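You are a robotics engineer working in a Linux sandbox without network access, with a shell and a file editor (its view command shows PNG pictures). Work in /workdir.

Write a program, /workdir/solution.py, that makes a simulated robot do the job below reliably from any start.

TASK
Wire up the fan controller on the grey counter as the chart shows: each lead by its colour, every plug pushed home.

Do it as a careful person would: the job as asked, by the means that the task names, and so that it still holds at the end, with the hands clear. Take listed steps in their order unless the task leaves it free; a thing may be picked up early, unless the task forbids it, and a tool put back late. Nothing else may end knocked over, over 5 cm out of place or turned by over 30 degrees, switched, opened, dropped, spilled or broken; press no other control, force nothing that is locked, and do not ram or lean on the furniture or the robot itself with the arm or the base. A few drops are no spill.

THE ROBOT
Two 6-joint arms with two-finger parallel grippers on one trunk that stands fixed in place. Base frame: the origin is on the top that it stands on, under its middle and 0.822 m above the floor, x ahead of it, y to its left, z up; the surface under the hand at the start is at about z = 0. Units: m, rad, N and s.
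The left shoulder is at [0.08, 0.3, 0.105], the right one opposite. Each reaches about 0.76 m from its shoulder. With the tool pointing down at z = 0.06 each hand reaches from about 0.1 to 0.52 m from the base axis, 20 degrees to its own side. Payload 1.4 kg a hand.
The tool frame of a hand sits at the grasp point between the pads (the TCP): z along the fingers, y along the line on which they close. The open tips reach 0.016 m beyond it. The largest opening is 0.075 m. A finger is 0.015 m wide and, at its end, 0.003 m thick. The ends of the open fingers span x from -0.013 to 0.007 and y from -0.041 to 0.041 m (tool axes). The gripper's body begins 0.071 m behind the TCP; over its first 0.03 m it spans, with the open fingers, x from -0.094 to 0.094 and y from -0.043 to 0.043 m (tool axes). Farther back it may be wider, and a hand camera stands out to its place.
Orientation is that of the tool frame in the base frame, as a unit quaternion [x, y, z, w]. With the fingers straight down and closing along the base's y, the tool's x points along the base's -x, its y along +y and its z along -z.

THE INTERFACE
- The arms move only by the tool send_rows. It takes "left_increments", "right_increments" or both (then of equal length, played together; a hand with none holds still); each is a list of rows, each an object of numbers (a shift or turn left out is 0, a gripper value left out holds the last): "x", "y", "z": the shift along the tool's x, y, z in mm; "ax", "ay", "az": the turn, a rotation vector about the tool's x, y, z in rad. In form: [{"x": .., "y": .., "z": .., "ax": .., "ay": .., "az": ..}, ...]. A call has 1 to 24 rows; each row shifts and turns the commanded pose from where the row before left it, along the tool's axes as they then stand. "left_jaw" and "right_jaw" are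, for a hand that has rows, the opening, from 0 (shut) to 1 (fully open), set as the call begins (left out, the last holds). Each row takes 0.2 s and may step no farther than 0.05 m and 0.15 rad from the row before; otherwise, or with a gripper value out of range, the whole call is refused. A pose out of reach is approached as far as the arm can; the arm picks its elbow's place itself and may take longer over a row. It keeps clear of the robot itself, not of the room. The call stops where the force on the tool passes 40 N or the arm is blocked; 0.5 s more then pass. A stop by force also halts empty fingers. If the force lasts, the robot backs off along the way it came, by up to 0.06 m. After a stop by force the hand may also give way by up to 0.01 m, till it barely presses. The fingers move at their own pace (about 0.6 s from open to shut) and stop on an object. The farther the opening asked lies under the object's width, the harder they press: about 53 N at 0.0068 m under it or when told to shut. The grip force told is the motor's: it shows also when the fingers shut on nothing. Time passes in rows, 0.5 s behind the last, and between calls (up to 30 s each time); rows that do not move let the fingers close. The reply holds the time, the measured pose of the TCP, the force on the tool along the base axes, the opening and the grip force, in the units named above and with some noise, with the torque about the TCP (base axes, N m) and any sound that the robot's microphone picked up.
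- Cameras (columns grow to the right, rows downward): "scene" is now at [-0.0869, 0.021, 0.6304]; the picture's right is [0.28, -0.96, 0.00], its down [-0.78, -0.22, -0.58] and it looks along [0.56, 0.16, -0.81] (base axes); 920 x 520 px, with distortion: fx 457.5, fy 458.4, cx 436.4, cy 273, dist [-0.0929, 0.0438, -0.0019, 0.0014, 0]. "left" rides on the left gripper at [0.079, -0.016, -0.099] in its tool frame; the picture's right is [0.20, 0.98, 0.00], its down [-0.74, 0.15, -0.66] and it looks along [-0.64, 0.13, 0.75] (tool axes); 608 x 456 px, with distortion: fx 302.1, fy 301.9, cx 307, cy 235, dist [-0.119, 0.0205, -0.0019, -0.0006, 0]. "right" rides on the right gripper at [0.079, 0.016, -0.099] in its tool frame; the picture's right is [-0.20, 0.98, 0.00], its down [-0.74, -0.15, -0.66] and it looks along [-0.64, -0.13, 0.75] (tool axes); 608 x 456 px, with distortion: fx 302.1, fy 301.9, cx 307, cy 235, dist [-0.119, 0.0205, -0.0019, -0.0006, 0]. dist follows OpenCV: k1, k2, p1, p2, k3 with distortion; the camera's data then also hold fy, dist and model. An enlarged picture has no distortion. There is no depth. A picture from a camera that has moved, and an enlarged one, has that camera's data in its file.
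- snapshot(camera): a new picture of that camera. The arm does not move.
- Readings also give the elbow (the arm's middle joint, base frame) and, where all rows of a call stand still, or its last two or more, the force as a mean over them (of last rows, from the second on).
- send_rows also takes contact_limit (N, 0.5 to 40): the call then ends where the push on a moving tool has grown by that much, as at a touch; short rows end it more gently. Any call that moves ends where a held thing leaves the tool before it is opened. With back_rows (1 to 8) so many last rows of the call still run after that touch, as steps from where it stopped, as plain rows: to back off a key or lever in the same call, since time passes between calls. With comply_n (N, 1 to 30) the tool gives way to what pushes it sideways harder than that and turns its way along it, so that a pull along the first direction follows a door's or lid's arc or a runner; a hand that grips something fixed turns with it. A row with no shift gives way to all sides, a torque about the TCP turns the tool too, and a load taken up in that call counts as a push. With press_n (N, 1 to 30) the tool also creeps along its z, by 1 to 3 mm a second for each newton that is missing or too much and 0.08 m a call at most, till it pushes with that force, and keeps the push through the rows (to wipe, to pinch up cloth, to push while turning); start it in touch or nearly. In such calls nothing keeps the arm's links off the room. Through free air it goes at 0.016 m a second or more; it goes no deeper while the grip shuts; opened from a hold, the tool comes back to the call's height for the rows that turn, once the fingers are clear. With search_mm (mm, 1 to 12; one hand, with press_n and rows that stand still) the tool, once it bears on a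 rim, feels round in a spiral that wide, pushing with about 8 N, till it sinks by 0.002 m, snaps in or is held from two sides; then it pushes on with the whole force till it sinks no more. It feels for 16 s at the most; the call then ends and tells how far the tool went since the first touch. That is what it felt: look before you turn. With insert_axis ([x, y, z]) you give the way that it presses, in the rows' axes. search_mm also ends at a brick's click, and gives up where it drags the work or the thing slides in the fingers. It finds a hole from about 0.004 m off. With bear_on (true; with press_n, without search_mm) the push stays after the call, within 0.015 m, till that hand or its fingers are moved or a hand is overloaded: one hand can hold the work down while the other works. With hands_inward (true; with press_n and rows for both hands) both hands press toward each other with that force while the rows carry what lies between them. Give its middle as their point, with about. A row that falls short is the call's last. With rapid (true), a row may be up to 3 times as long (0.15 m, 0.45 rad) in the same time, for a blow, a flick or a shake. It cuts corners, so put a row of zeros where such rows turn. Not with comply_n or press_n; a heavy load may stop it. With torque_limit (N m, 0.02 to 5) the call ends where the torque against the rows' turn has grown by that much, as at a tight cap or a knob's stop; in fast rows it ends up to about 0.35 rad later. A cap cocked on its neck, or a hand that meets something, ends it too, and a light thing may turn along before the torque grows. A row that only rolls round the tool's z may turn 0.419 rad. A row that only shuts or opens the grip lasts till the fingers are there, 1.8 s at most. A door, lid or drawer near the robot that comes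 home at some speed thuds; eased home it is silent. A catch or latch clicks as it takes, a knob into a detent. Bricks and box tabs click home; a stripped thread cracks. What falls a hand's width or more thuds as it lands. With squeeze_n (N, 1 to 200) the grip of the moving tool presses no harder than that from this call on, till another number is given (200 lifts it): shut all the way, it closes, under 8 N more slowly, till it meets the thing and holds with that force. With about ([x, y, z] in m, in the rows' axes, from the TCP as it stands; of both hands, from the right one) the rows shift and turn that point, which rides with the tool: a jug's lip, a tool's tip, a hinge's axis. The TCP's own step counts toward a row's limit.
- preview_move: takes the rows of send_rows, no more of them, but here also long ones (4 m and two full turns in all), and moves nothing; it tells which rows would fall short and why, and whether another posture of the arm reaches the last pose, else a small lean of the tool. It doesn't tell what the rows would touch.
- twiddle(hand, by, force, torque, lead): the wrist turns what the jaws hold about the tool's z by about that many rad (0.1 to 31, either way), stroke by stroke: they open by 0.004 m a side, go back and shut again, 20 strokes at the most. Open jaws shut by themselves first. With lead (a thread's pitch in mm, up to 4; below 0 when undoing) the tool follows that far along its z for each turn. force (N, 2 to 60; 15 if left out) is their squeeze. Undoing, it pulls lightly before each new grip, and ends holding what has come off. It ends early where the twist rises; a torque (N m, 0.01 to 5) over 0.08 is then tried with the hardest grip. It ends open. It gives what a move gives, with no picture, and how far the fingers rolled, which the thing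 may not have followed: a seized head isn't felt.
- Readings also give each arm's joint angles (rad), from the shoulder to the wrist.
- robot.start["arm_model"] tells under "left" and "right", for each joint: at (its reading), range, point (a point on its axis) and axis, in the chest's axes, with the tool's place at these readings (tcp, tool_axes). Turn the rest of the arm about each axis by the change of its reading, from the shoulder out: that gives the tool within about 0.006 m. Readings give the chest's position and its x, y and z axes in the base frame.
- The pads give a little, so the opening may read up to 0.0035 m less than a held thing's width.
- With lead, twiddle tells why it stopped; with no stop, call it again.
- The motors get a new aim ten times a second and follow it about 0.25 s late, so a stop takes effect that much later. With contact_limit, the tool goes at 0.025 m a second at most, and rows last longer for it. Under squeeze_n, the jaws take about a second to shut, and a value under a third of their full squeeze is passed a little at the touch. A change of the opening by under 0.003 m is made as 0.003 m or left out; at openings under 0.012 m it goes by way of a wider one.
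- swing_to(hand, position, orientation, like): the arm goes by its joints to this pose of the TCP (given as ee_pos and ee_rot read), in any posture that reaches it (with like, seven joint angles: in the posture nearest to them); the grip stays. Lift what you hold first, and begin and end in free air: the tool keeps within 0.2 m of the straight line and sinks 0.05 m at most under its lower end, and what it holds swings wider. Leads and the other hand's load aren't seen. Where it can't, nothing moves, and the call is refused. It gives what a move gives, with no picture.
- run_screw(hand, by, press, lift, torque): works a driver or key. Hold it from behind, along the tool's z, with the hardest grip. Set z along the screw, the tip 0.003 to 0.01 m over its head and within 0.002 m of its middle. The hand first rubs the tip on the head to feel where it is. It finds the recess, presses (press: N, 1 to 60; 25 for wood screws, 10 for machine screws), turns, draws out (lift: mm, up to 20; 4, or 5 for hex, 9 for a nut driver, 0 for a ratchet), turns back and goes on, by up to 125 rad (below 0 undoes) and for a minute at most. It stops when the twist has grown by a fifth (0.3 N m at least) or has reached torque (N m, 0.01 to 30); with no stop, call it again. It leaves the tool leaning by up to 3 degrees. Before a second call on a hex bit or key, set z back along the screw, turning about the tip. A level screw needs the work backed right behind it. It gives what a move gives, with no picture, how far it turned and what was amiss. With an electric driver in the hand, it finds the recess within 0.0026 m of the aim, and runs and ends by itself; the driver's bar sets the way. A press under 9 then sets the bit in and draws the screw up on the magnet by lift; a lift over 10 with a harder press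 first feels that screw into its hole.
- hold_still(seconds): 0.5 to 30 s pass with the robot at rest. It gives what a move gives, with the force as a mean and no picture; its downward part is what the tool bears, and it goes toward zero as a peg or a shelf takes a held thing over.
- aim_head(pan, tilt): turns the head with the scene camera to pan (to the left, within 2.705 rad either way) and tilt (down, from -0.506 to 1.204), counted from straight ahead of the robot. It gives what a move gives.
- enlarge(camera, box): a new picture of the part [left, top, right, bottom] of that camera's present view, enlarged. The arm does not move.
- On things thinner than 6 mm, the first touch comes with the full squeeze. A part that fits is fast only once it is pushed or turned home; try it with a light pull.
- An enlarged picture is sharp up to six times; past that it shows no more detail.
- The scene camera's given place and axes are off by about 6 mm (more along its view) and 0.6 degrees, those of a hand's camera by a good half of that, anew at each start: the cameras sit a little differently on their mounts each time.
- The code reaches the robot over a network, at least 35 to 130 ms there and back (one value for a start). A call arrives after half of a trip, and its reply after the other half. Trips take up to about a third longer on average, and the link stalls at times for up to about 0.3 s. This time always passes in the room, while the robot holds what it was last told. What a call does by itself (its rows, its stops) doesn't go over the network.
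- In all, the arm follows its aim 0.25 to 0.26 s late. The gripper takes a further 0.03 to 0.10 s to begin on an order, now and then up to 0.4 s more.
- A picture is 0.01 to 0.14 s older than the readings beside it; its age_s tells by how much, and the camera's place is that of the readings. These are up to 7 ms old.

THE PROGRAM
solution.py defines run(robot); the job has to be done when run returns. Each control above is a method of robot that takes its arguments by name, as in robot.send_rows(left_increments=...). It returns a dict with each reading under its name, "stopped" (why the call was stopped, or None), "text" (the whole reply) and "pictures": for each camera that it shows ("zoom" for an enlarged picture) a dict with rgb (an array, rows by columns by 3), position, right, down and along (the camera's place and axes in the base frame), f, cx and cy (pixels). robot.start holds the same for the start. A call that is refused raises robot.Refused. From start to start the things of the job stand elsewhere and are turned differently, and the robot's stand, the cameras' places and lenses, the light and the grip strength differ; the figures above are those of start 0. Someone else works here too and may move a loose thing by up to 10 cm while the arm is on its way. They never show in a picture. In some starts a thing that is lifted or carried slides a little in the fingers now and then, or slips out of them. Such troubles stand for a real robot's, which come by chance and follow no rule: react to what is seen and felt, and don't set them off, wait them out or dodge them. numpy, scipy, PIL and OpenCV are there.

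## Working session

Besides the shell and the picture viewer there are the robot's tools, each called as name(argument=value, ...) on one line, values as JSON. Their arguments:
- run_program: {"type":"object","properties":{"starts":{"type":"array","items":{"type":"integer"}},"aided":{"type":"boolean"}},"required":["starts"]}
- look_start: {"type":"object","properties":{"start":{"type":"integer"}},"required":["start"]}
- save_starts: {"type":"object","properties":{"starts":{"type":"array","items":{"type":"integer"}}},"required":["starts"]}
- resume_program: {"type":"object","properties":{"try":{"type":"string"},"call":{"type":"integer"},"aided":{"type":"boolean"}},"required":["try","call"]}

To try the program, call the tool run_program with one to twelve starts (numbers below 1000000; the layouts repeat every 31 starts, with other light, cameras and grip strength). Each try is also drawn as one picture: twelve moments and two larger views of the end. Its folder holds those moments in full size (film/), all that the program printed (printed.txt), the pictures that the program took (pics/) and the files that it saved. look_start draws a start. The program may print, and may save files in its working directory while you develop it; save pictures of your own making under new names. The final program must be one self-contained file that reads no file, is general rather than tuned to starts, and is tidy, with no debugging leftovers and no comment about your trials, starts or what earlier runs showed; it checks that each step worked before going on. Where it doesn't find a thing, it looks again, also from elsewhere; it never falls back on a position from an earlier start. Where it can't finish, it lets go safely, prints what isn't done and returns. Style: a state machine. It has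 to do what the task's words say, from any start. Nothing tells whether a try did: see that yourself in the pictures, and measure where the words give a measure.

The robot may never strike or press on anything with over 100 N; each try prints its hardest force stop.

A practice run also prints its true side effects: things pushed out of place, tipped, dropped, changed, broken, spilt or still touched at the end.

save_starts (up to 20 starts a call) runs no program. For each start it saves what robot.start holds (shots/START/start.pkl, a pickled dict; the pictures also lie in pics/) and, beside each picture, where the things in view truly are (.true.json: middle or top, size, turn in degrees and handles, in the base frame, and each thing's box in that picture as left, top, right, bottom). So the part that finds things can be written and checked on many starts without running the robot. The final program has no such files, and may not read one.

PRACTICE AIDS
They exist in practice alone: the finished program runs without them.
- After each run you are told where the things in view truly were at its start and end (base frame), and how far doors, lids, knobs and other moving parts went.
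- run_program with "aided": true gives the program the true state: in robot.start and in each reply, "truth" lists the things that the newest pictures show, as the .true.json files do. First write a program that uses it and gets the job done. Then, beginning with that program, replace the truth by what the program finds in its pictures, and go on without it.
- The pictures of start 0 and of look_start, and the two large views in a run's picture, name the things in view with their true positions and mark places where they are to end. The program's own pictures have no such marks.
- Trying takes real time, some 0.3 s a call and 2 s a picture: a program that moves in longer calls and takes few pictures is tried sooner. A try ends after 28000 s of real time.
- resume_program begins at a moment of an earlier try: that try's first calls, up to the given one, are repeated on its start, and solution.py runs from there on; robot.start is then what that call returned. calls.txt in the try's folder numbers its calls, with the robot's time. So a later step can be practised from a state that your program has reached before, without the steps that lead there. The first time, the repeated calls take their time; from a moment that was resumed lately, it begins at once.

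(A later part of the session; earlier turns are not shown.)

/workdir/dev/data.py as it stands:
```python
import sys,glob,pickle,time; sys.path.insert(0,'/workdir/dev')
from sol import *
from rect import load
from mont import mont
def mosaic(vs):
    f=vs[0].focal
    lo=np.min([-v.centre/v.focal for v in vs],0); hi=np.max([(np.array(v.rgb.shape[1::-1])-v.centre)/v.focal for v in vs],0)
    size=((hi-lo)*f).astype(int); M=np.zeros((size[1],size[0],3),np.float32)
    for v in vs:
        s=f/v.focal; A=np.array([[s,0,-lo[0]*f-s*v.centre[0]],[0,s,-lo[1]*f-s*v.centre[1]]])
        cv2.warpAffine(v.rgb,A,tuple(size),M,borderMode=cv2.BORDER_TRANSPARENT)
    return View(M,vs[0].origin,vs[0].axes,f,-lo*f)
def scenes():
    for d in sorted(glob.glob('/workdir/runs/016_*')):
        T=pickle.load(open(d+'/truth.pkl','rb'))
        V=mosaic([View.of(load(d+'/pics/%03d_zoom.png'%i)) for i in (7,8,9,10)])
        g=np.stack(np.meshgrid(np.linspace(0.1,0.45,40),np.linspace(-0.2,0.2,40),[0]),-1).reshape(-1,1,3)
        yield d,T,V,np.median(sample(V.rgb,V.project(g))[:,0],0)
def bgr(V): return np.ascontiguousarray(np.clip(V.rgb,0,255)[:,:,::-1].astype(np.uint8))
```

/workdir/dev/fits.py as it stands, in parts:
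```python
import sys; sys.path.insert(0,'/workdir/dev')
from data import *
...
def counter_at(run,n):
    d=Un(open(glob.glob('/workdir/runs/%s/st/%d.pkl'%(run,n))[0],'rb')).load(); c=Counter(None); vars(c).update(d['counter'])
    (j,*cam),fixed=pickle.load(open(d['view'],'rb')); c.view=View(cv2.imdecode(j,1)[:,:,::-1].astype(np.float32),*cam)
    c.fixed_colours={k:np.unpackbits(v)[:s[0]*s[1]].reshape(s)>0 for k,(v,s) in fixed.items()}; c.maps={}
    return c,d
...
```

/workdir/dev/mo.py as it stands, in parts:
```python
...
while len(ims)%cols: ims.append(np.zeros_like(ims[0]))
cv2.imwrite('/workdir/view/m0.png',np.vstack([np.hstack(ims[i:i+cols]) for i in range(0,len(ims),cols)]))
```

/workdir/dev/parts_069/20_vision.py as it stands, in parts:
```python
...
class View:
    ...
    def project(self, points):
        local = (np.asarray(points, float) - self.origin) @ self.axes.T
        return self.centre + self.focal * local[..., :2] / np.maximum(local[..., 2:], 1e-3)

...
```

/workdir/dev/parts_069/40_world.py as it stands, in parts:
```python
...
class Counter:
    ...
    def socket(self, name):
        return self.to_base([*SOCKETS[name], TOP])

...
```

run_program(starts=[202,205,207,210,214,215,216,187,193,195,198,201])

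```text
start 202: the program ran to its end; ended at 2545 s after 1782 calls; force stops 0; side effects: none; picture: runs/069_start202/film.png
truly, at the start (base frame, m): yellow lead middle [0.312, 0.521, 0.004]; yellow plug middle [0.317, 0.389, 0.007], turned -115.0 degrees; yellow plug middle [0.359, 0.395, 0.006], turned -138.0 degrees; green lead middle [0.162, -0.172, 0.002]; green plug middle [0.13, -0.042, 0.006], turned -176.0 degrees; green plug middle [0.174, -0.039, 0.006], turned 4.0 degrees; white lead middle [0.426, -0.211, 0.002]; white plug middle [0.388, -0.083, 0.006], turned -173.0 degrees; white plug middle [0.432, -0.078, 0.006], turned 7.0 degrees; blue lead middle [0.33, 0.43, 0.002]; blue plug middle [0.245, 0.334, 0.006], turned 152.0 degrees; blue plug middle [0.28, 0.307, 0.006], turned 148.0 degrees; red lead middle [0.267, 0.149, 0.002]; red plug middle [0.225, 0.025, 0.006], turned 171.0 degrees; red plug middle [0.268, 0.018, 0.006], turned 136.0 degrees; orange lead middle [0.309, -0.206, 0.002]
truly, at the end (base frame, m): yellow lead middle [0.48, 0.262, 0.097]; yellow plug middle [0.337, 0.23, 0.052], turned 15.0 degrees; yellow plug middle [0.52, 0.378, 0.052], turned 169.0 degrees; green lead middle [0.41, 0.253, 0.051]; green plug middle [0.52, 0.322, 0.052], turned 162.0 degrees; green plug middle [0.337, 0.18, 0.052], turned -45.0 degrees; white lead middle [0.425, 0.138, 0.06]; white plug middle [0.337, 0.13, 0.052], turned -54.0 degrees; white plug middle [0.52, 0.2, 0.052], turned -169.0 degrees; blue lead middle [0.441, 0.013, 0.068]; blue plug middle [0.52, 0.07, 0.054], turned 76.0 degrees; blue plug middle [0.337, 0.08, 0.054], turned 165.0 degrees; red lead middle [0.42, -0.038, 0.067]; red plug middle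 [0.337, 0.03, 0.054], turned 161.0 degrees; red plug middle [0.52, -0.062, 0.054], turned -86.0 degrees; orange lead middle [0.499, -0.19, 0.064]
red lead, controller POWER: the fingers do not get down round the plug
red lead, controller POWER: the plug cannot be stood up in the fingers
yellow lead, controller PIT: the plug is not where it was
yellow lead, controller PIT: the plug is not where it was
yellow lead, controller PIT: the plug cannot be stood up in the fingers
yellow lead, hub PIT: the fingers do not get down round the plug
All twelve plugs are home.
calls 1782 time 2544.2

start 205: the program ran to its end; ended at 2501 s after 1886 calls; force stops 1, the hardest at 40 N; side effects: none; picture: runs/069_start205/film.png
truly, at the start (base frame, m): yellow lead middle [0.416, 0.456, 0.002]; yellow plug middle [0.399, 0.324, 0.006], turned -178.0 degrees; yellow plug middle [0.443, 0.325, 0.006], turned 2.0 degrees; green lead middle [0.198, -0.171, 0.002]; green plug middle [0.134, -0.054, 0.006], turned -161.0 degrees; green plug middle [0.175, -0.039, 0.006], turned 19.0 degrees; white lead middle [0.446, -0.173, 0.002]; white plug middle [0.395, -0.053, 0.006], turned -161.0 degrees; white plug middle [0.436, -0.039, 0.006], turned 20.0 degrees; blue lead middle [0.286, 0.491, 0.002]; blue plug middle [0.219, 0.378, 0.006], turned 159.0 degrees; blue plug middle [0.26, 0.363, 0.006], turned 159.0 degrees; red lead middle [0.254, 0.104, 0.002]; red plug middle [0.227, -0.024, 0.006], turned 178.0 degrees; red plug middle [0.271, -0.026, 0.006], turned 143.0 degrees; orange lead middle [0.292, -0.255, 0.002]
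truly, at the end (base frame, m): yellow lead middle [0.462, 0.308, 0.059]; yellow plug middle [0.52, 0.378, 0.052], turned 157.0 degrees; yellow plug middle [0.337, 0.23, 0.052], turned -170.0 degrees; green lead middle [0.461, 0.247, 0.058]; green plug middle [0.52, 0.322, 0.052], turned 160.0 degrees; green plug middle [0.337, 0.18, 0.052], turned -6.0 degrees; white lead middle [0.445, 0.183, 0.063]; white plug middle [0.337, 0.13, 0.052], turned 8.0 degrees; white plug middle [0.52, 0.2, 0.052], turned 10.0 degrees; blue lead middle [0.474, 0.087, 0.059]; blue plug middle [0.52, 0.07, 0.054], turned 165.0 degrees; blue plug middle [0.337, 0.08, 0.054], turned 154.0 degrees; red lead middle [0.463, 0.031, 0.088]; red plug middle [0.519, -0.062, 0.054], turned 140.0 degrees; red plug middle [0.338, 0.03, 0.055], turned -152.0 degrees; orange lead middle [0.572, -0.198, 0.066]
white lead, controller ALARM: the arm was stopped on its way
orange lead, grill LIGHT: the place is out of reach
orange lead, grill LIGHT: the arm was stopped on its way
orange lead, grill LIGHT: the arm was stopped on its way
yellow lead, hub PIT: the fingers do not get down round the plug
All twelve plugs are home.
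calls 1886 time 2500.1

start 207: the program ran to its end; ended at 2287 s after 1685 calls; force stops 0; side effects: none; picture: runs/069_start207/film.png
truly, at the start (base frame, m): yellow lead middle [0.358, 0.497, 0.002]; yellow plug middle [0.317, 0.37, 0.006], turned 172.0 degrees; yellow plug middle [0.361, 0.364, 0.006], turned -9.0 degrees; green lead middle [0.227, -0.172, 0.002]; green plug middle [0.204, -0.041, 0.006], turned -180.0 degrees; green plug middle [0.248, -0.04, 0.006], turned 0.0 degrees; white lead middle [0.383, -0.185, 0.002]; white plug middle [0.404, -0.052, 0.006], turned 160.0 degrees; white plug middle [0.445, -0.069, 0.006], turned -20.0 degrees; blue lead middle [0.232, 0.412, 0.002]; blue plug middle [0.16, 0.303, 0.006], turned 156.0 degrees; blue plug middle [0.2, 0.285, 0.006], turned 156.0 degrees; red lead middle [0.24, 0.265, 0.002]; red plug middle [0.227, 0.132, 0.006], turned -154.0 degrees; red plug middle [0.266, 0.151, 0.006], turned -154.0 degrees; orange lead middle [0.31, -0.196, 0.002]
truly, at the end (base frame, m): yellow lead middle [0.454, 0.294, 0.086]; yellow plug middle [0.52, 0.378, 0.052], turned 63.0 degrees; yellow plug middle [0.337, 0.23, 0.052], turned -173.0 degrees; green lead middle [0.406, 0.255, 0.051]; green plug middle [0.52, 0.322, 0.052], turned 160.0 degrees; green plug middle [0.337, 0.18, 0.052], turned -49.0 degrees; white lead middle [0.433, 0.169, 0.056]; white plug middle [0.52, 0.2, 0.052], turned 143.0 degrees; white plug middle [0.337, 0.13, 0.052], turned 167.0 degrees; blue lead middle [0.467, 0.095, 0.065]; blue plug middle [0.52, 0.07, 0.054], turned -108.0 degrees; blue plug middle [0.337, 0.08, 0.054], turned 162.0 degrees; red lead middle [0.457, 0.038, 0.1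]; red plug middle [0.519, -0.062, 0.054], turned -174.0 degrees; red plug middle [0.337, 0.03, 0.054], turned -128.0 degrees; orange lead middle [0.506, -0.164, 0.053]
blue lead, blower FAN: the plug is not properly in the fingers
blue lead, blower FAN: the plug cannot be stood up in the fingers
blue lead, blower FAN: the plug is not properly in the fingers
white lead, buzzer ALARM: the fingers do not get down round the plug
All twelve plugs are home.
calls 1685 time 2286.1

start 210: the program ran to its end; ended at 2086 s after 1479 calls; force stops 0; side effects: none; picture: runs/069_start210/film.png
truly, at the start (base frame, m): yellow lead middle [0.334, 0.484, 0.002]; yellow plug middle [0.319, 0.351, 0.006], turned -177.0 degrees; yellow plug middle [0.363, 0.353, 0.006], turned 3.0 degrees; green lead middle [0.073, -0.063, 0.002]; green plug middle [0.133, 0.056, 0.006], turned 144.0 degrees; green plug middle [0.168, 0.029, 0.006], turned -37.0 degrees; white lead middle [0.441, -0.188, 0.002]; white plug middle [0.415, -0.06, 0.006], turned -172.0 degrees; white plug middle [0.459, -0.054, 0.006], turned 8.0 degrees; blue lead middle [0.166, 0.416, 0.002]; blue plug middle [0.204, 0.29, 0.006], turned -154.0 degrees; blue plug middle [0.243, 0.31, 0.006], turned -154.0 degrees; red lead middle [0.191, 0.208, 0.002]; red plug middle [0.224, 0.081, 0.006], turned -156.0 degrees; red plug middle [0.264, 0.099, 0.006], turned -163.0 degrees; orange lead middle [0.23, -0.185, 0.002]
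truly, at the end (base frame, m): yellow lead middle [0.476, 0.304, 0.089]; yellow plug middle [0.519, 0.378, 0.052], turned 152.0 degrees; yellow plug middle [0.337, 0.23, 0.052], turned -173.0 degrees; green lead middle [0.41, 0.238, 0.072]; green plug middle [0.52, 0.322, 0.052], turned -22.0 degrees; green plug middle [0.337, 0.18, 0.052], turned 32.0 degrees; white lead middle [0.441, 0.161, 0.056]; white plug middle [0.52, 0.2, 0.052], turned 55.0 degrees; white plug middle [0.337, 0.13, 0.053], turned -56.0 degrees; blue lead middle [0.45, 0.023, 0.136]; blue plug middle [0.52, 0.07, 0.054], turned 119.0 degrees; blue plug middle [0.337, 0.08, 0.054], turned 119.0 degrees; red lead middle [0.458, 0.032, 0.077]; red plug middle [0.52, -0.062, 0.054], turned 139.0 degrees; red plug middle [0.337, 0.03, 0.054], turned -112.0 degrees; orange lead middle [0.498, -0.137, 0.077]
red lead, controller POWER: the fingers do not get down round the plug
green lead, hub MEAT: the plug cannot be stood up in the fingers
green lead, hub MEAT: the plug cannot be stood up in the fingers
All twelve plugs are home.
calls 1479 time 2084.9

start 214: the program ran to its end; ended at 2114 s after 1583 calls; force stops 0; side effects: none; picture: runs/069_start214/film.png
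truly, at the start (base frame, m): yellow lead middle [0.375, 0.616, 0.002]; yellow plug middle [0.37, 0.483, 0.006], turned -173.0 degrees; yellow plug middle [0.413, 0.489, 0.006], turned 7.0 degrees; green lead middle [0.123, -0.078, 0.002]; green plug middle [0.169, 0.046, 0.006], turned 150.0 degrees; green plug middle [0.207, 0.024, 0.006], turned -30.0 degrees; white lead middle [0.446, -0.107, 0.002]; white plug middle [0.402, 0.016, 0.006], turned -164.0 degrees; white plug middle [0.444, 0.028, 0.006], turned 16.0 degrees; blue lead middle [0.244, 0.551, 0.002]; blue plug middle [0.233, 0.42, 0.006], turned -175.0 degrees; blue plug middle [0.276, 0.424, 0.006], turned -175.0 degrees; red lead middle [0.236, 0.275, 0.002]; red plug middle [0.149, 0.176, 0.006], turned 148.0 degrees; red plug middle [0.187, 0.153, 0.006], turned 113.0 degrees; orange lead middle [0.309, -0.09, 0.002]
truly, at the end (base frame, m): yellow lead middle [0.476, 0.4, 0.087]; yellow plug middle [0.52, 0.478, 0.052], turned 155.0 degrees; yellow plug middle [0.337, 0.33, 0.052], turned -152.0 degrees; green lead middle [0.419, 0.325, 0.069]; green plug middle [0.52, 0.422, 0.052], turned 159.0 degrees; green plug middle [0.337, 0.28, 0.052], turned -25.0 degrees; white lead middle [0.425, 0.263, 0.067]; white plug middle [0.337, 0.23, 0.052], turned -38.0 degrees; white plug middle [0.52, 0.3, 0.052], turned -141.0 degrees; blue lead middle [0.477, 0.147, 0.081]; blue plug middle [0.52, 0.17, 0.054], turned 118.0 degrees; blue plug middle [0.337, 0.18, 0.054], turned 179.0 degrees; red lead middle [0.472, 0.12, 0.091]; red plug middle [0.337, 0.13, 0.054], turned 123.0 degrees; red plug middle [0.52, 0.038, 0.054], turned -132.0 degrees; orange lead middle [0.545, -0.113, 0.09]
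white lead, controller ALARM: the plug is not where it was
red lead, battery POWER: the plug cannot be stood up in the fingers
yellow lead, hub PIT: the plug cannot be stood up in the fingers
All twelve plugs are home.
calls 1583 time 2113.9

start 215: the program ran to its end; ended at 3178 s after 2202 calls; force stops 0; side effects: none; picture: runs/069_start215/film.png
truly, at the start (base frame, m): yellow lead middle [0.413, 0.51, 0.002]; yellow plug middle [0.358, 0.389, 0.006], turned 165.0 degrees; yellow plug middle [0.4, 0.377, 0.006], turned -15.0 degrees; green lead middle [0.19, -0.16, 0.002]; green plug middle [0.227, -0.031, 0.006], turned 155.0 degrees; green plug middle [0.266, -0.05, 0.006], turned -26.0 degrees; white lead middle [0.452, -0.204, 0.002]; white plug middle [0.414, -0.08, 0.006], turned -167.0 degrees; white plug middle [0.456, -0.069, 0.006], turned 13.0 degrees; blue lead middle [0.178, 0.46, 0.002]; blue plug middle [0.184, 0.329, 0.006], turned -168.0 degrees; blue plug middle [0.227, 0.339, 0.006], turned -168.0 degrees; red lead middle [0.26, 0.275, 0.002]; red plug middle [0.188, 0.166, 0.006], turned 156.0 degrees; red plug middle [0.228, 0.148, 0.006], turned 149.0 degrees; orange lead middle [0.329, -0.211, 0.002]
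truly, at the end (base frame, m): yellow lead middle [0.452, 0.29, 0.062]; yellow plug middle [0.52, 0.378, 0.052], turned 168.0 degrees; yellow plug middle [0.337, 0.23, 0.052], turned -171.0 degrees; green lead middle [0.433, 0.251, 0.051]; green plug middle [0.52, 0.322, 0.052], turned -154.0 degrees; green plug middle [0.337, 0.18, 0.052], turned -49.0 degrees; white lead middle [0.407, 0.181, 0.06]; white plug middle [0.52, 0.2, 0.052], turned -34.0 degrees; white plug middle [0.337, 0.13, 0.052], turned -14.0 degrees; blue lead middle [0.464, 0.038, 0.094]; blue plug middle [0.52, 0.07, 0.054], turned 119.0 degrees; blue plug middle [0.337, 0.08, 0.054], turned 160.0 degrees; red lead middle [0.469, 0.011, 0.081]; red plug middle [0.519, -0.062, 0.054], turned 139.0 degrees; red plug middle [0.337, 0.03, 0.054], turned -110.0 degrees; orange lead middle [0.502, -0.138, 0.057]
white lead, buzzer ALARM: the plug is not where it was
white lead, buzzer ALARM: the plug is not where it was
white lead, buzzer ALARM: the plug is not where it was
white lead, buzzer ALARM: the plug is not where it was
white lead, buzzer ALARM: the plug is not where it was
white lead, buzzer ALARM: the plug does not go in
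orange lead, battery LIGHT: the hand cannot get to the lead
orange lead, battery LIGHT: the plug is not where it was
orange lead, battery LIGHT: the plug is not properly in the fingers
yellow lead, hub PIT: the plug has left the fingers
All twelve plugs are home.
calls 2202 time 3177.5

start 216: the program ran to its end; ended at 2029 s after 1499 calls; force stops 0; side effects: none; picture: runs/069_start216/film.png
truly, at the start (base frame, m): yellow lead middle [0.472, 0.595, 0.002]; yellow plug middle [0.377, 0.501, 0.006], turned 144.0 degrees; yellow plug middle [0.412, 0.475, 0.006], turned -36.0 degrees; green lead middle [0.092, -0.085, 0.002]; green plug middle [0.136, 0.041, 0.006], turned 151.0 degrees; green plug middle [0.174, 0.019, 0.006], turned -29.0 degrees; white lead middle [0.452, -0.153, 0.002]; white plug middle [0.398, -0.031, 0.006], turned -165.0 degrees; white plug middle [0.441, -0.02, 0.006], turned 14.0 degrees; blue lead middle [0.226, 0.613, 0.002]; blue plug middle [0.238, 0.483, 0.006], turned -165.0 degrees; blue plug middle [0.281, 0.494, 0.006], turned -165.0 degrees; red lead middle [0.256, 0.212, 0.002]; red plug middle [0.217, 0.087, 0.006], turned 172.0 degrees; red plug middle [0.261, 0.081, 0.006], turned 137.0 degrees; orange lead middle [0.353, -0.1, 0.002]
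truly, at the end (base frame, m): yellow lead middle [0.477, 0.404, 0.091]; yellow plug middle [0.52, 0.478, 0.052], turned 163.0 degrees; yellow plug middle [0.337, 0.33, 0.052], turned -155.0 degrees; green lead middle [0.418, 0.36, 0.058]; green plug middle [0.52, 0.422, 0.052], turned -157.0 degrees; green plug middle [0.337, 0.28, 0.052], turned -32.0 degrees; white lead middle [0.402, 0.249, 0.061]; white plug middle [0.337, 0.23, 0.052], turned -40.0 degrees; white plug middle [0.52, 0.3, 0.052], turned -129.0 degrees; blue lead middle [0.463, 0.187, 0.057]; blue plug middle [0.52, 0.17, 0.054], turned 116.0 degrees; blue plug middle [0.337, 0.18, 0.054], turned 178.0 degrees; red lead middle [0.46, 0.101, 0.059]; red plug middle [0.52, 0.038, 0.054], turned 0.0 degrees; red plug middle [0.337, 0.13, 0.054], turned -105.0 degrees; orange lead middle [0.511, -0.098, 0.069]
white lead, buzzer ALARM: the fingers do not get down round the plug
white lead, buzzer ALARM: the fingers do not get down round the plug
All twelve plugs are home.
calls 1499 time 2028.8

start 187: the program ran to its end; ended at 2051 s after 1500 calls; force stops 1, the hardest at 40 N; side effects: none; picture: runs/069_start187/film.png
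truly, at the start (base frame, m): yellow lead middle [0.324, 0.489, 0.002]; yellow plug middle [0.358, 0.359, 0.006], turned -156.0 degrees; yellow plug middle [0.398, 0.377, 0.006], turned 24.0 degrees; green lead middle [0.182, -0.105, 0.002]; green plug middle [0.132, 0.019, 0.006], turned -167.0 degrees; green plug middle [0.175, 0.028, 0.006], turned 12.0 degrees; white lead middle [0.356, -0.216, 0.002]; white plug middle [0.406, -0.092, 0.006], turned 149.0 degrees; white plug middle [0.444, -0.115, 0.006], turned -31.0 degrees; blue lead middle [0.198, 0.488, 0.002]; blue plug middle [0.229, 0.36, 0.006], turned -176.0 degrees; red lead middle [0.262, 0.132, 0.002]; red plug middle [0.219, 0.01, 0.006], turned 164.0 degrees; red plug middle [0.262, -0.001, 0.006], turned 163.0 degrees; orange lead middle [0.276, -0.212, 0.002]; orange plug middle [0.293, -0.082, 0.006], turned 163.0 degrees
truly, at the end (base frame, m): yellow lead middle [0.451, 0.304, 0.067]; yellow plug middle [0.337, 0.23, 0.052], turned 165.0 degrees; yellow plug middle [0.52, 0.378, 0.052], turned -163.0 degrees; green lead middle [0.431, 0.254, 0.056]; green plug middle [0.52, 0.322, 0.052], turned 25.0 degrees; green plug middle [0.337, 0.18, 0.052], turned 31.0 degrees; white lead middle [0.452, 0.111, 0.06]; white plug middle [0.52, 0.2, 0.052], turned -172.0 degrees; white plug middle [0.337, 0.13, 0.052], turned 4.0 degrees; blue lead middle [0.451, 0.026, 0.07]; blue plug middle [0.52, 0.07, 0.054], turned 119.0 degrees; blue plug middle [0.337, 0.08, 0.054], turned 161.0 degrees; red lead middle [0.431, -0.002, 0.06]; red plug middle [0.519, -0.062, 0.054], turned 54.0 degrees; red plug middle [0.337, 0.03, 0.054], turned -149.0 degrees; orange lead middle [0.531, -0.197, 0.067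]
yellow lead, hub PIT: the plug is not where it was
yellow lead, hub PIT: the plug is not where it was
yellow lead, hub PIT: the plug is not where it was
yellow lead, hub PIT: the plug is not where it was
All twelve plugs are home.
calls 1500 time 2050.3

start 193: the program ran to its end; ended at 2217 s after 1703 calls; force stops 0; side effects: none; picture: runs/069_start193/film.png
truly, at the start (base frame, m): yellow lead middle [0.427, 0.486, 0.002]; yellow plug middle [0.412, 0.354, 0.006], turned -177.0 degrees; yellow plug middle [0.456, 0.356, 0.006], turned 3.0 degrees; green lead middle [0.192, -0.169, 0.002]; green plug middle [0.232, -0.042, 0.006], turned 153.0 degrees; green plug middle [0.271, -0.062, 0.006], turned -27.0 degrees; white lead middle [0.421, -0.191, 0.002]; white plug middle [0.394, -0.06, 0.006], turned -178.0 degrees; white plug middle [0.438, -0.058, 0.006], turned 2.0 degrees; blue lead middle [0.203, 0.485, 0.002]; blue plug middle [0.247, 0.362, 0.006], turned -151.0 degrees; blue plug middle [0.286, 0.383, 0.006], turned -151.0 degrees; red lead middle [0.262, 0.164, 0.002]; red plug middle [0.229, 0.04, 0.006], turned 169.0 degrees; red plug middle [0.273, 0.032, 0.006], turned 167.0 degrees; orange lead middle [0.356, -0.254, 0.002]
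truly, at the end (base frame, m): yellow lead middle [0.457, 0.273, 0.06]; yellow plug middle [0.52, 0.378, 0.052], turned 158.0 degrees; yellow plug middle [0.337, 0.23, 0.052], turned 144.0 degrees; green lead middle [0.438, 0.288, 0.053]; green plug middle [0.52, 0.322, 0.052], turned 161.0 degrees; green plug middle [0.337, 0.18, 0.052], turned 122.0 degrees; white lead middle [0.412, 0.182, 0.064]; white plug middle [0.337, 0.13, 0.052], turned -10.0 degrees; white plug middle [0.52, 0.2, 0.052], turned -34.0 degrees; blue lead middle [0.441, 0.01, 0.063]; blue plug middle [0.52, 0.07, 0.054], turned 122.0 degrees; blue plug middle [0.337, 0.08, 0.054], turned 160.0 degrees; red lead middle [0.465, 0.026, 0.088]; red plug middle [0.52, -0.062, 0.054], turned -177.0 degrees; red plug middle [0.337, 0.03, 0.054], turned -110.0 degrees; orange lead middle [0.546, -0.211, 0.075]
green lead, controller MEAT: the plug does not go in
All twelve plugs are home.
calls 1703 time 2217.2

start 195: the program ran to its end; ended at 2216 s after 1623 calls; force stops 0; side effects: none; picture: runs/069_start195/film.png
truly, at the start (base frame, m): yellow lead middle [0.421, 0.453, 0.002]; yellow plug middle [0.35, 0.34, 0.006], turned 157.0 degrees; yellow plug middle [0.391, 0.323, 0.006], turned -23.0 degrees; green lead middle [0.138, -0.134, 0.002]; green plug middle [0.098, -0.007, 0.006], turned -172.0 degrees; green plug middle [0.141, -0.001, 0.006], turned 8.0 degrees; white lead middle [0.416, -0.173, 0.002]; white plug middle [0.4, -0.041, 0.006], turned 177.0 degrees; white plug middle [0.444, -0.043, 0.006], turned -3.0 degrees; blue lead middle [0.258, 0.437, 0.002]; blue plug middle [0.185, 0.327, 0.006], turned 156.0 degrees; blue plug middle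 [0.226, 0.31, 0.006], turned 156.0 degrees; red lead middle [0.269, 0.138, 0.002]; red plug middle [0.218, 0.025, 0.006], turned 152.0 degrees; red plug middle [0.257, 0.005, 0.006], turned 151.0 degrees; orange lead middle [0.313, -0.222, 0.002]
truly, at the end (base frame, m): yellow lead middle [0.461, 0.291, 0.068]; yellow plug middle [0.519, 0.378, 0.052], turned 111.0 degrees; yellow plug middle [0.337, 0.23, 0.052], turned -170.0 degrees; green lead middle [0.444, 0.197, 0.063]; green plug middle [0.52, 0.322, 0.052], turned -154.0 degrees; green plug middle [0.337, 0.18, 0.052], turned 0.0 degrees; white lead middle [0.433, 0.181, 0.056]; white plug middle [0.337, 0.13, 0.052], turned -56.0 degrees; white plug middle [0.52, 0.2, 0.052], turned 147.0 degrees; blue lead middle [0.468, 0.029, 0.091]; blue plug middle [0.52, 0.07, 0.054], turned 120.0 degrees; blue plug middle [0.337, 0.08, 0.054], turned 122.0 degrees; red lead middle [0.462, 0.011, 0.075]; red plug middle [0.52, -0.062, 0.054], turned -175.0 degrees; red plug middle [0.337, 0.03, 0.055], turned -110.0 degrees; orange lead middle [0.505, -0.2, 0.064]
white lead, controller ALARM: the hand cannot get to the lead
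white lead, buzzer ALARM: the fingers do not get down round the plug
white lead, buzzer ALARM: the plug is not properly in the fingers
white lead, buzzer ALARM: the plug has left the fingers
green lead, hub MEAT: the plug is not properly in the fingers
green lead, hub MEAT: the fingers do not get down round the plug
All twelve plugs are home.
calls 1623 time 2215.8

start 198: the program ran to its end; ended at 1767 s after 1322 calls; force stops 0; side effects: none; picture: runs/069_start198/film.png
truly, at the start (base frame, m): yellow lead middle [0.346, 0.596, 0.004]; yellow plug middle [0.379, 0.469, 0.006], turned 23.0 degrees; yellow plug middle [0.402, 0.476, 0.006], turned 17.0 degrees; green lead middle [0.107, -0.015, 0.002]; green plug middle [0.115, 0.118, 0.006], turned 167.0 degrees; green plug middle [0.158, 0.108, 0.006], turned -13.0 degrees; white lead middle [0.391, -0.147, 0.002]; white plug middle [0.403, -0.015, 0.006], turned 165.0 degrees; white plug middle [0.446, -0.026, 0.006], turned -15.0 degrees; blue lead middle [0.29, 0.609, 0.003]; blue plug middle [0.227, 0.495, 0.006], turned 161.0 degrees; red lead middle [0.263, 0.307, 0.002]; red plug middle [0.199, 0.197, 0.006], turned 151.0 degrees; red plug middle [0.237, 0.176, 0.006], turned 150.0 degrees; orange lead middle [0.274, -0.076, 0.002]; orange plug middle [0.27, 0.055, 0.006], turned 172.0 degrees
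truly, at the end (base frame, m): yellow lead middle [0.475, 0.401, 0.091]; yellow plug middle [0.519, 0.478, 0.052], turned 111.0 degrees; yellow plug middle [0.337, 0.33, 0.052], turned -162.0 degrees; green lead middle [0.409, 0.333, 0.073]; green plug middle [0.52, 0.422, 0.052], turned -18.0 degrees; green plug middle [0.337, 0.28, 0.052], turned -25.0 degrees; white lead middle [0.403, 0.244, 0.079]; white plug middle [0.337, 0.23, 0.052], turned -33.0 degrees; white plug middle [0.52, 0.3, 0.052], turned -79.0 degrees; blue lead middle [0.468, 0.177, 0.079]; blue plug middle [0.52, 0.17, 0.054], turned -60.0 degrees; blue plug middle [0.337, 0.18, 0.054], turned -21.0 degrees; red lead middle [0.477, 0.066, 0.083]; red plug middle [0.519, 0.038, 0.054], turned 94.0 degrees; red plug middle [0.337, 0.13, 0.054], turned 125.0 degrees; orange lead middle [0.512, -0.11, 0.065]
red lead, controller POWER: the fingers missed the cable, or took another with it
All twelve plugs are home.
calls 1322 time 1766.6

start 201: the program ran to its end; ended at 2277 s after 1571 calls; force stops 0; side effects: none; picture: runs/069_start201/film.png
truly, at the start (base frame, m): yellow lead middle [0.475, 0.492, 0.002]; yellow plug middle [0.378, 0.401, 0.006], turned 143.0 degrees; yellow plug middle [0.413, 0.374, 0.006], turned -38.0 degrees; green lead middle [0.165, -0.038, 0.003]; green plug middle [0.112, 0.094, 0.006], turned 14.0 degrees; green plug middle [0.156, 0.085, 0.006], turned 18.0 degrees; white lead middle [0.438, -0.175, 0.002]; white plug middle [0.398, -0.048, 0.006], turned -172.0 degrees; white plug middle [0.441, -0.042, 0.006], turned 8.0 degrees; blue lead middle [0.305, 0.516, 0.002]; red lead middle [0.244, 0.259, 0.002]; red plug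 middle [0.211, 0.132, 0.006], turned 175.0 degrees; red plug middle [0.255, 0.128, 0.006], turned 140.0 degrees; orange lead middle [0.21, -0.124, 0.004]; orange plug middle [0.249, 0.0, 0.006], turned 154.0 degrees; orange plug middle [0.288, -0.018, 0.006], turned 154.0 degrees
truly, at the end (base frame, m): yellow lead middle [0.477, 0.311, 0.088]; yellow plug middle [0.52, 0.428, 0.052], turned 120.0 degrees; yellow plug middle [0.337, 0.28, 0.052], turned 160.0 degrees; green lead middle [0.452, 0.259, 0.065]; green plug middle [0.52, 0.372, 0.052], turned 158.0 degrees; green plug middle [0.337, 0.23, 0.052], turned -32.0 degrees; white lead middle [0.404, 0.187, 0.067]; white plug middle [0.52, 0.25, 0.052], turned 153.0 degrees; white plug middle [0.337, 0.18, 0.052], turned -39.0 degrees; blue lead middle [0.47, 0.134, 0.058]; blue plug middle [0.52, 0.12, 0.054], turned 172.0 degrees; blue plug middle [0.337, 0.13, 0.054], turned 133.0 degrees; red lead middle [0.472, 0.072, 0.079]; red plug middle [0.519, -0.012, 0.054], turned 10.0 degrees; red plug middle [0.337, 0.08, 0.054], turned -105.0 degrees; orange lead middle [0.515, -0.087, 0.089]
red lead, battery POWER: the socket is out of reach with this grip
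white lead, controller ALARM: the plug has left the fingers
orange lead, grill LIGHT: the plug is not where it was
orange lead, grill LIGHT: the plug is not where it was
orange lead, grill LIGHT: the plug is not where it was
orange lead, grill LIGHT: the plug is not where it was
All twelve plugs are home.
calls 1571 time 2276.3
```

```bash
cd /workdir && cat > /tmp/q47.py <<'E'
import sys; sys.path.insert(0,'/workdir/dev')
from fits import *
import os
ims=[]
for run in sorted(map(os.path.basename,glob.glob('/workdir/runs/%s_start*'%sys.argv[1]))):
    vs=sorted(int(f[4:-4]) for f in os.listdir(f'/workdir/runs/{run}/st') if f[0]=='v')
    c,d=counter_at(run,vs[-1])
    u=c.view.project((c.socket('battery LIGHT')+c.socket('grill LIGHT'))/2+[0,0.025,0.012]).astype(int)
    t=cv2.resize(bgr(c.view)[max(u[1]-90,0):max(u[1]-90,0)+160,u[0]-160:u[0]+140],(450,240),interpolation=cv2.INTER_CUBIC); cv2.putText(t,run[9:],(4,22),0,0.7,(255,255,0),2); ims.append(t)
cols=4; ims+=[np.zeros_like(ims[0])]*(-len(ims)%cols)
cv2.imwrite('/workdir/view/m0.png',np.vstack([np.hstack(ims[i:i+cols]) for i in range(0,len(ims),cols)]))
E
python /tmp/q47.py 069; for d in runs/069_*; do echo $d $(awk '/== confirm orange/{f=1} f&&/sunk/{printf "%s %s | ", $5,$6; f=0}' $d/log.txt); done; ls runs/069_start202 runs/069_start202/film
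```

```text
runs/069_start187 [9.3 0. | [9.5 0. |
runs/069_start193 [9.3 0.1] | [9.2 0.3] |
runs/069_start195 [9.4 0. | [9.3 0. |
runs/069_start198 [9.3 0.1] | [9.3 0.1] |
runs/069_start201 [9.3 0.1] | [9.3 0.1] |
runs/069_start202 [9.1 0.1] | [9.5 0. |
runs/069_start205 [9.3 0. | [9.4 0. |
runs/069_start207 [9.3 0. | [9.4 0.1] |
runs/069_start210 [9.4 0.1] | [9.4 0.1] |
runs/069_start214 [9. 0.1] | [14.2 14.8] |
runs/069_start215 [9.2 0.1] | [9.4 0. |
runs/069_start216 [9.3 0.1] | [9.6 0.1] |
runs/069_start202:
calls.txt
dbg
film
film.png
fits
log.txt
pics
printed.txt
solution.py
st

runs/069_start202/film:
00_0s.png
01_86s.png
02_153s.png
03_319s.png
04_601s.png
05_767s.png
06_1030s.png
07_1268s.png
08_1692s.png
09_2136s.png
10_2336s.png
11_2545s.png
```

View /workdir/view/m0.png

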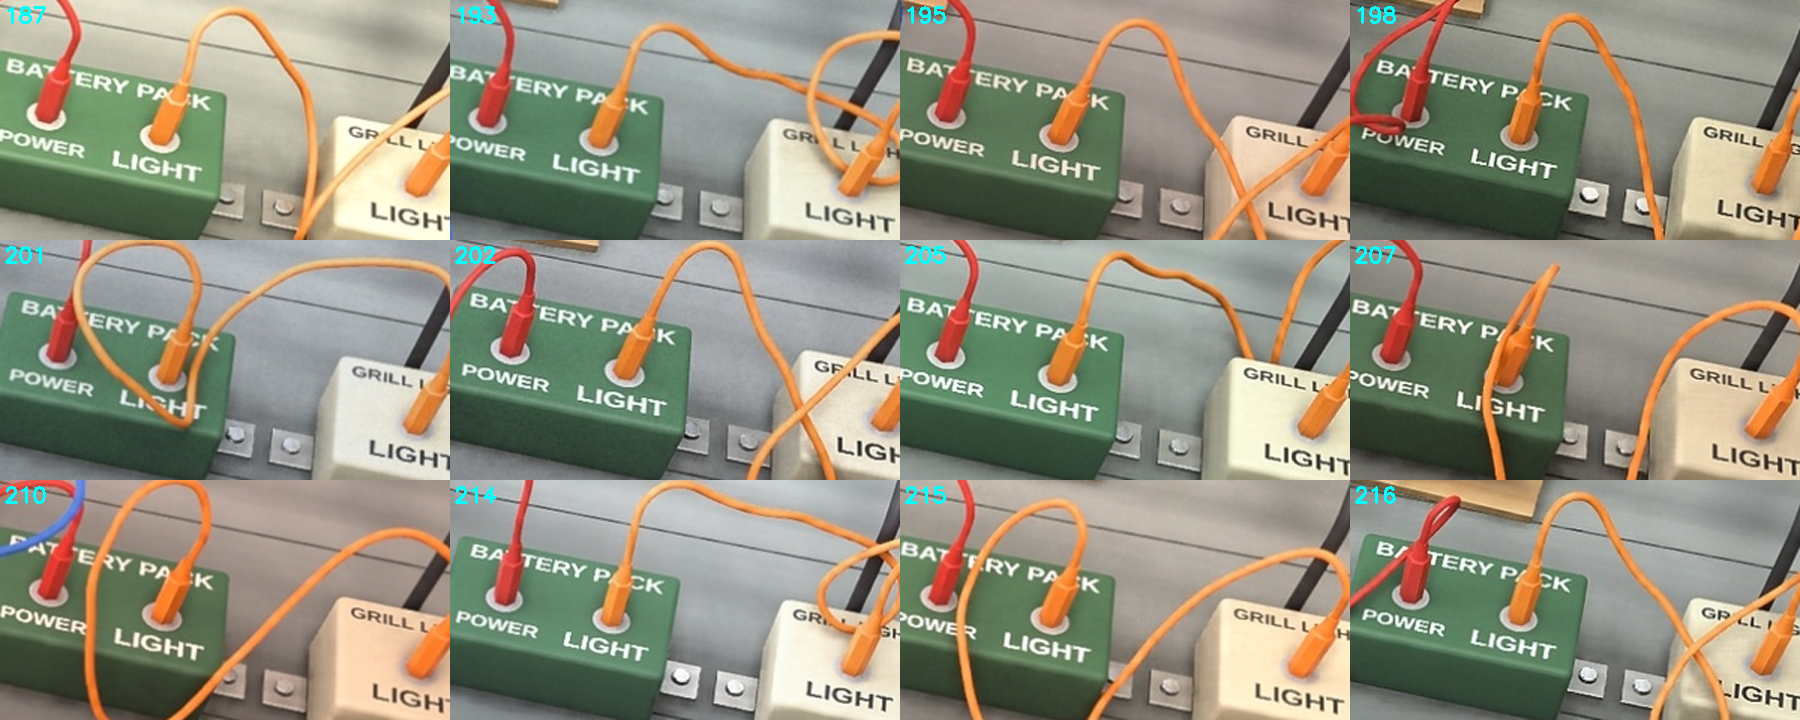

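```bash
cd /workdir && for s in 215 187 201 205; do echo "--- $s"; sh dev/sum.sh 069_start$s | cut -c1-170; done
```

```text
--- 215

20 whi con.ALA R (412,-84) c0.26 t0 ->(250,-175)@119
50 whi con.ALA R (452,-74) c0.31 t14 ->(250,-175)@119
84 red con.POW L (228,142) c0.98 t0 F ->(200,-25)@-105
115 red con.POW R (192,-27) c0.64 t13 21/-2/75 23/-5/45 23/-4/37 c OK
216 red bat.POW L (140,93) c1.48 t14 ->(175,50)@-135
249 red bat.POW R (173,54) c1.02 t2 24/-2/87 25/-1/50 24/-0/38 c OK
347 blu con.FAN L (226,329) c0.73 t32 20/-4/58 22/-6/22 c OK
420 blu blo.FAN L (206,292) c0.99 t13 20/-1/64 20/-0/40 c OK
505 whi con.ALA L (260,-161) c1.44 t-29 ->(175,0)@119
508 whi con.ALA L (260,-161) c1.49 t-14 F ->(225,0)@29
542 whi con.ALA L (243,-146) c0.78 t32 20/-7/58 22/-7/28 c OK
617 whi buz.ALA R (262,-8) c1.45 t-29 ->(200,-25)@-135
621 whi buz.ALA L (262,-8) c0.93 t-32 [stop625] !plug is not where it was
634 whi buz.ALA R (262,-7) c1.63 t-29 ->(175,-25)@-135
638 whi buz.ALA L (262,-7) c1.33 t-32 !plug is not where it was
649 whi buz.ALA R (262,-7) c1.78 t-29 ->(175,-25)@-135
653 whi buz.ALA L (262,-7) c1.72 t-33 !plug is not where it was
664 whi buz.ALA R (262,-7) c1.93 t-29 ->(175,-25)@-135
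667 whi buz.ALA R (262,-7) c1.91 t-29 ->(175,-25)@-135 !plug is not where it was
685 search
692 whi buz.ALA R (247,-20) c1.45 t-29 ->(175,-25)@-135 !plug is not where it was
702 search
708 whi buz.ALA L (245,-19) c1.72 t-29 ->(175,50)@150
741 whi buz.ALA L (173,47) c1.00 t13 20/-3/78 21/-3/48 23/-6/28 c w w w w w w w w w w !plug does not go in
1159 whi buz.ALA L (294,347) c1.63 t0 F ->(300,350)@135
1161 whi buz.ALA L (294,347) c0.82 t13 22/-6/68 24/-5/51 24/-3/34 c OK
1268 ora bat.LIG R (371,-88) c1.09 t29 ->(225,-250)@165
1271 ora bat.LIG L (371,-88) c1.28 t-14 F ->(175,-175)@-120 !hand cannot get to lead
1283 ora bat.LIG R (328,-81) c1.14 t-29 F ->(200,-150)@135
1317 ora bat.LIG R (371,-88) c0.69 t32
1319 ora bat.LIG R (371,-88) c1.29 t32 r14 !plug is not where it was
1330 ora bat.LIG R (371,-88) c1.09 t32
1332 ora bat.LIG R (371,-88) c1.53 t-29 F ->(275,-125)@119
1364 ora bat.LIG R (274,-122) c1.22 t0 ->(225,-325)@-135
1397 ora bat.LIG R (197,-149) c0.79 t32 !plug is not properly in fingers
1432 ora bat.LIG R (228,-293) c0.82 t32 24/-6/56 24/-3/30 c OK
1507 ora gri.LIG R (195,-70) c0.91 t23 20/-4/65 23/-6/31 c OK
1587 gre con.MEA L (264,-54) c0.88 t2 19/1/90 19/-1/63 20/-5/26 c c OK
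1734 gre hub.MEA L (266,27) c1.49 t14 F ->(200,25)@-135
1767 gre hub.MEA L (202,19) c1.12 t13 21/-2/70 23/-4/48 24/-4/28 c OK
1875 yel con.PIT L (356,379) c0.96 t0 ->(225,425)@-149
1907 yel con.PIT L (398,370) c0.60 t23
1909 yel con.PIT L (398,370) c0.65 t13 19/-2/79 21/-5/48 22/-6/25 c OK
2008 yel hub.PIT L (235,415) c0.74 t32 19/-7/58 !plug has left fingers
2053 yel hub.PIT L (504,448) c1.03 t-14 ->(425,475)@180
2084 yel hub.PIT L (426,468) c0.68 t2 21/-2/86 23/-5/51 24/-6/34 c w OK
--- 187

20 whi con.ALA R (448,-116) c0.28 t-14 F ->(250,-100)@90
60 red con.POW R (220,12) c1.00 t0 ->(125,-125)@-105
92 red con.POW R (274,-20) c0.44 t32 22/-10/53 24/-9/38 c w 22/-9/46 24/-10/37 c OK
213 red bat.POW R (150,-86) c0.97 t13 20/-3/76 22/-5/28 c OK
291 blu con.FAN L (228,362) c0.76 t32 23/-4/52 27/-5/23 c OK
368 blu blo.FAN L (212,325) c1.01 t13 22/-1/61 21/-1/35 c w [stop478] c OK
528 whi con.ALA R (407,-92) c1.41 t-29 F ->(250,25)@105
559 whi con.ALA L (254,22) c0.97 t0 ->(200,175)@105
595 whi con.ALA L (210,14) c0.57 t32 26/-7/55 30/-6/20 c OK
668 whi buz.ALA L (188,198) c0.91 t13 22/-2/66 22/-2/34 c OK
750 ora bat.LIG R (294,-80) c1.33 t-29 F ->(175,-100)@150
782 ora bat.LIG R (336,-93) c1.39 t-29 F ->(300,-150)@119
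813 ora bat.LIG R (311,-124) c0.63 t32 20/-5/59 21/-6/30 c OK
887 ora gri.LIG R (209,-116) c0.82 t32 24/-8/54 25/-6/40 c OK
956 gre con.MEA L (198,20) c0.80 t2 22/-1/89 22/-3/73 23/-5/38 25/-6/22 c w OK
1091 gre hub.MEA L (420,-29) c1.78 t13
1095 gre hub.MEA L (420,-29) c2.11 t-14 F ->(200,-25)@-149
1129 gre hub.MEA L (201,-25) c1.19 t2 21/0/87 20/0/40 20/-1/28 c OK
1231 yel con.PIT L (398,383) c1.06 t14 ->(200,275)@-120
1264 yel con.PIT L (203,270) c0.52 t32 23/-4/54 27/-6/21 c OK
1336 yel hub.PIT L (281,281) c0.79 t23 !plug is not where it was
1346 yel hub.PIT L (281,281) c1.23 t13
1348 yel hub.PIT L (281,281) c1.10 t32 !plug is not where it was
1357 yel hub.PIT L (286,283) c2.00 t-14 F ->(300,425)@135 !plug is not where it was
1367 yel hub.PIT L (286,283) c2.36 t0 F ->(275,375)@135 !plug is not where it was
1377 search
1382 yel hub.PIT L (454,408) c1.11 t-29 F ->(325,475)@105
1414 yel hub.PIT L (327,453) c1.38 t0 F ->(225,450)@165
1416 yel hub.PIT L (330,483) c0.63 t32 20/-5/56 24/-8/22 c OK
--- 201

20 ora bat.LIG R (179,-200) c0.32 t14 ->(178,6)@2 TUG
54 whi con.ALA R (408,-38) c0.34 t14 ->(250,-225)@-165
86 whi con.ALA R (452,-32) c0.37 t14 ->(250,-250)@-165
122 red con.POW L (218,143) c1.04 t0 F ->(175,-25)@-90
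155 red con.POW R (290,130) c1.10 t23 r14 22/-7/64 25/-7/31 c OK
228 red bat.POW L (194,-7) c0.90 t23 20/-7/65 23/-6/24 c !socket is out of reach with this
288 red bat.POW L (328,-56) c1.18 t-14 F ->(325,-100)@-90
293 red bat.POW R (328,-56) c0.63 t4 22/-2/77 23/-4/31 c OK
374 blu con.FAN L (258,412) c0.78 t23 20/-4/66 23/-7/22 c OK
444 blu blo.FAN L (244,408) c1.00 t13 20/-3/75 22/-7/36 c OK
518 whi con.ALA R (255,-215) c1.67 t0 ->(250,0)@119
520 whi con.ALA R (257,-250) c1.77 t0 ->(250,0)@119
552 whi con.ALA L (251,2) c0.80 t2 20/-2/80 22/-3/52 !plug has left fingers
625 whi con.ALA L (302,-18) c1.35 t0 F ->(175,50)@-135
656 whi con.ALA L (339,383) c0.70 t13 21/-4/66 22/-3/40 22/-4/24 c w OK
767 whi buz.ALA L (186,51) c1.01 t23 22/-5/63 24/-6/31 c w OK
861 ora bat.LIG L (321,-1) c1.18 t-29 F ->(250,-225)@-75
894 ora bat.LIG R (248,-228) c0.81 t32 21/-5/52 23/-6/30 c OK
978 ora gri.LIG R (296,44) c1.51 t29 F ->(275,-100)@165
1011 ora gri.LIG R (283,-95) c0.80 t13 !plug is not where it was
1020 ora gri.LIG R (283,-95) c1.50 t13 !plug is not where it was
1029 ora gri.LIG L (283,-96) c1.83 t0 ->(275,-25)@119
1063 ora gri.LIG R (272,-31) c0.86 t13 !plug is not where it was
1073 ora gri.LIG R (272,-31) c1.56 t13 !plug is not where it was
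1083 ora gri.LIG L (272,-31) c2.11 t0 ->(275,-125)@-135
1114 ora gri.LIG R (278,-121) c0.80 t13 23/-3/71 24/-4/24 c OK
1189 gre con.MEA L (235,99) c0.64 t23 21/-4/66 22/-4/38 23/-6/25 c OK
1287 gre hub.MEA L (183,164) c0.93 t32 24/-6/56 26/-5/25 c OK
1364 yel con.PIT L (389,418) c0.99 t0 ->(225,425)@-149
1396 yel con.PIT L (423,388) c0.57 t23
1398 yel con.PIT L (423,388) c0.65 t13 20/-2/76 22/-5/50 24/-6/23 c OK
1494 yel hub.PIT L (209,394) c0.80 t32 21/-6/56 23/-7/31 c OK
--- 205

20 whi con.ALA R (393,-49) c0.24 t0 ->(225,-100)@119
51 whi con.ALA R (433,-33) c0.41 t-29 F ->(100,-125)@165
94 red con.POW R (224,-17) c1.03 t0 ->(100,125)@180
125 red con.POW R (268,-16) c0.61 t2 20/-2/84 22/-4/48 23/-5/39 c OK
223 red bat.POW L (132,99) c1.51 t29 ->(100,150)@165
255 red bat.POW R (99,150) c1.01 t32 21/-6/55 23/-6/29 c OK
338 blu con.FAN L (218,385) c0.79 t32
340 blu con.FAN L (264,391) c0.83 t23 22/-5/62 26/-4/9 c OK
411 blu blo.FAN L (232,351) c1.01 t13 21/-7/69 24/-6/42 c OK
496 whi con.ALA L (202,-75) c0.85 t2 !arm was stopped on its way
508 whi con.ALA R (204,-75) c1.43 t0 F ->(250,0)@90
541 whi con.ALA L (255,1) c0.72 t2 24/-2/86 25/-3/52 26/-3/17 c OK
636 whi buz.ALA R (180,-14) c1.63 t0 ->(100,125)@180
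675 whi buz.ALA L (98,120) c0.95 t32 20/-7/54 24/-7/21 c w w w w w w [stop975] c OK
1030 ora bat.LIG R (314,-118) c1.24 t-14 F ->(200,-125)@135
1062 ora bat.LIG R (355,-134) c1.35 t-14 F ->(325,-175)@119
1094 ora bat.LIG R (333,-154) c0.60 t32 22/-4/55 22/-4/28 c OK
1172 ora gri.LIG R (218,-142) c0.83 t23 22/-8/60 22/-8/56 22/-8/57 22/-8/54 26/-7/11 c !place is out of reach
1331 ora gri.LIG R (403,-209) c0.49 t32 22/-8/56 22/-7/56 !arm was stopped on its way !arm was stopped on its way
1388 ora gri.LIG R (485,-172) c1.91 t-29 ->(400,-300)@-135
1390 ora gri.LIG R (485,-172) c0.84 t-26 22/0/68 22/-2/27 c OK
1467 gre con.MEA L (208,-16) c0.84 t2 23/-0/85 24/-3/52 25/-5/20 c OK
1565 gre hub.MEA L (198,80) c1.01 t23 21/-4/70 24/-6/25 c OK
1642 yel con.PIT L (398,333) c1.00 t29 ->(225,300)@-135
1674 yel con.PIT L (444,332) c0.56 t32 20/-5/57 23/-6/20 c OK
1749 yel hub.PIT L (224,276) c0.85 t23
1752 yel hub.PIT L (224,276) c1.43 t23 r14 !fingers do not get down round pl
1782 yel hub.PIT L (237,276) c1.47 t2 20/-2/83 21/-2/50 23/-5/28 c OK
```

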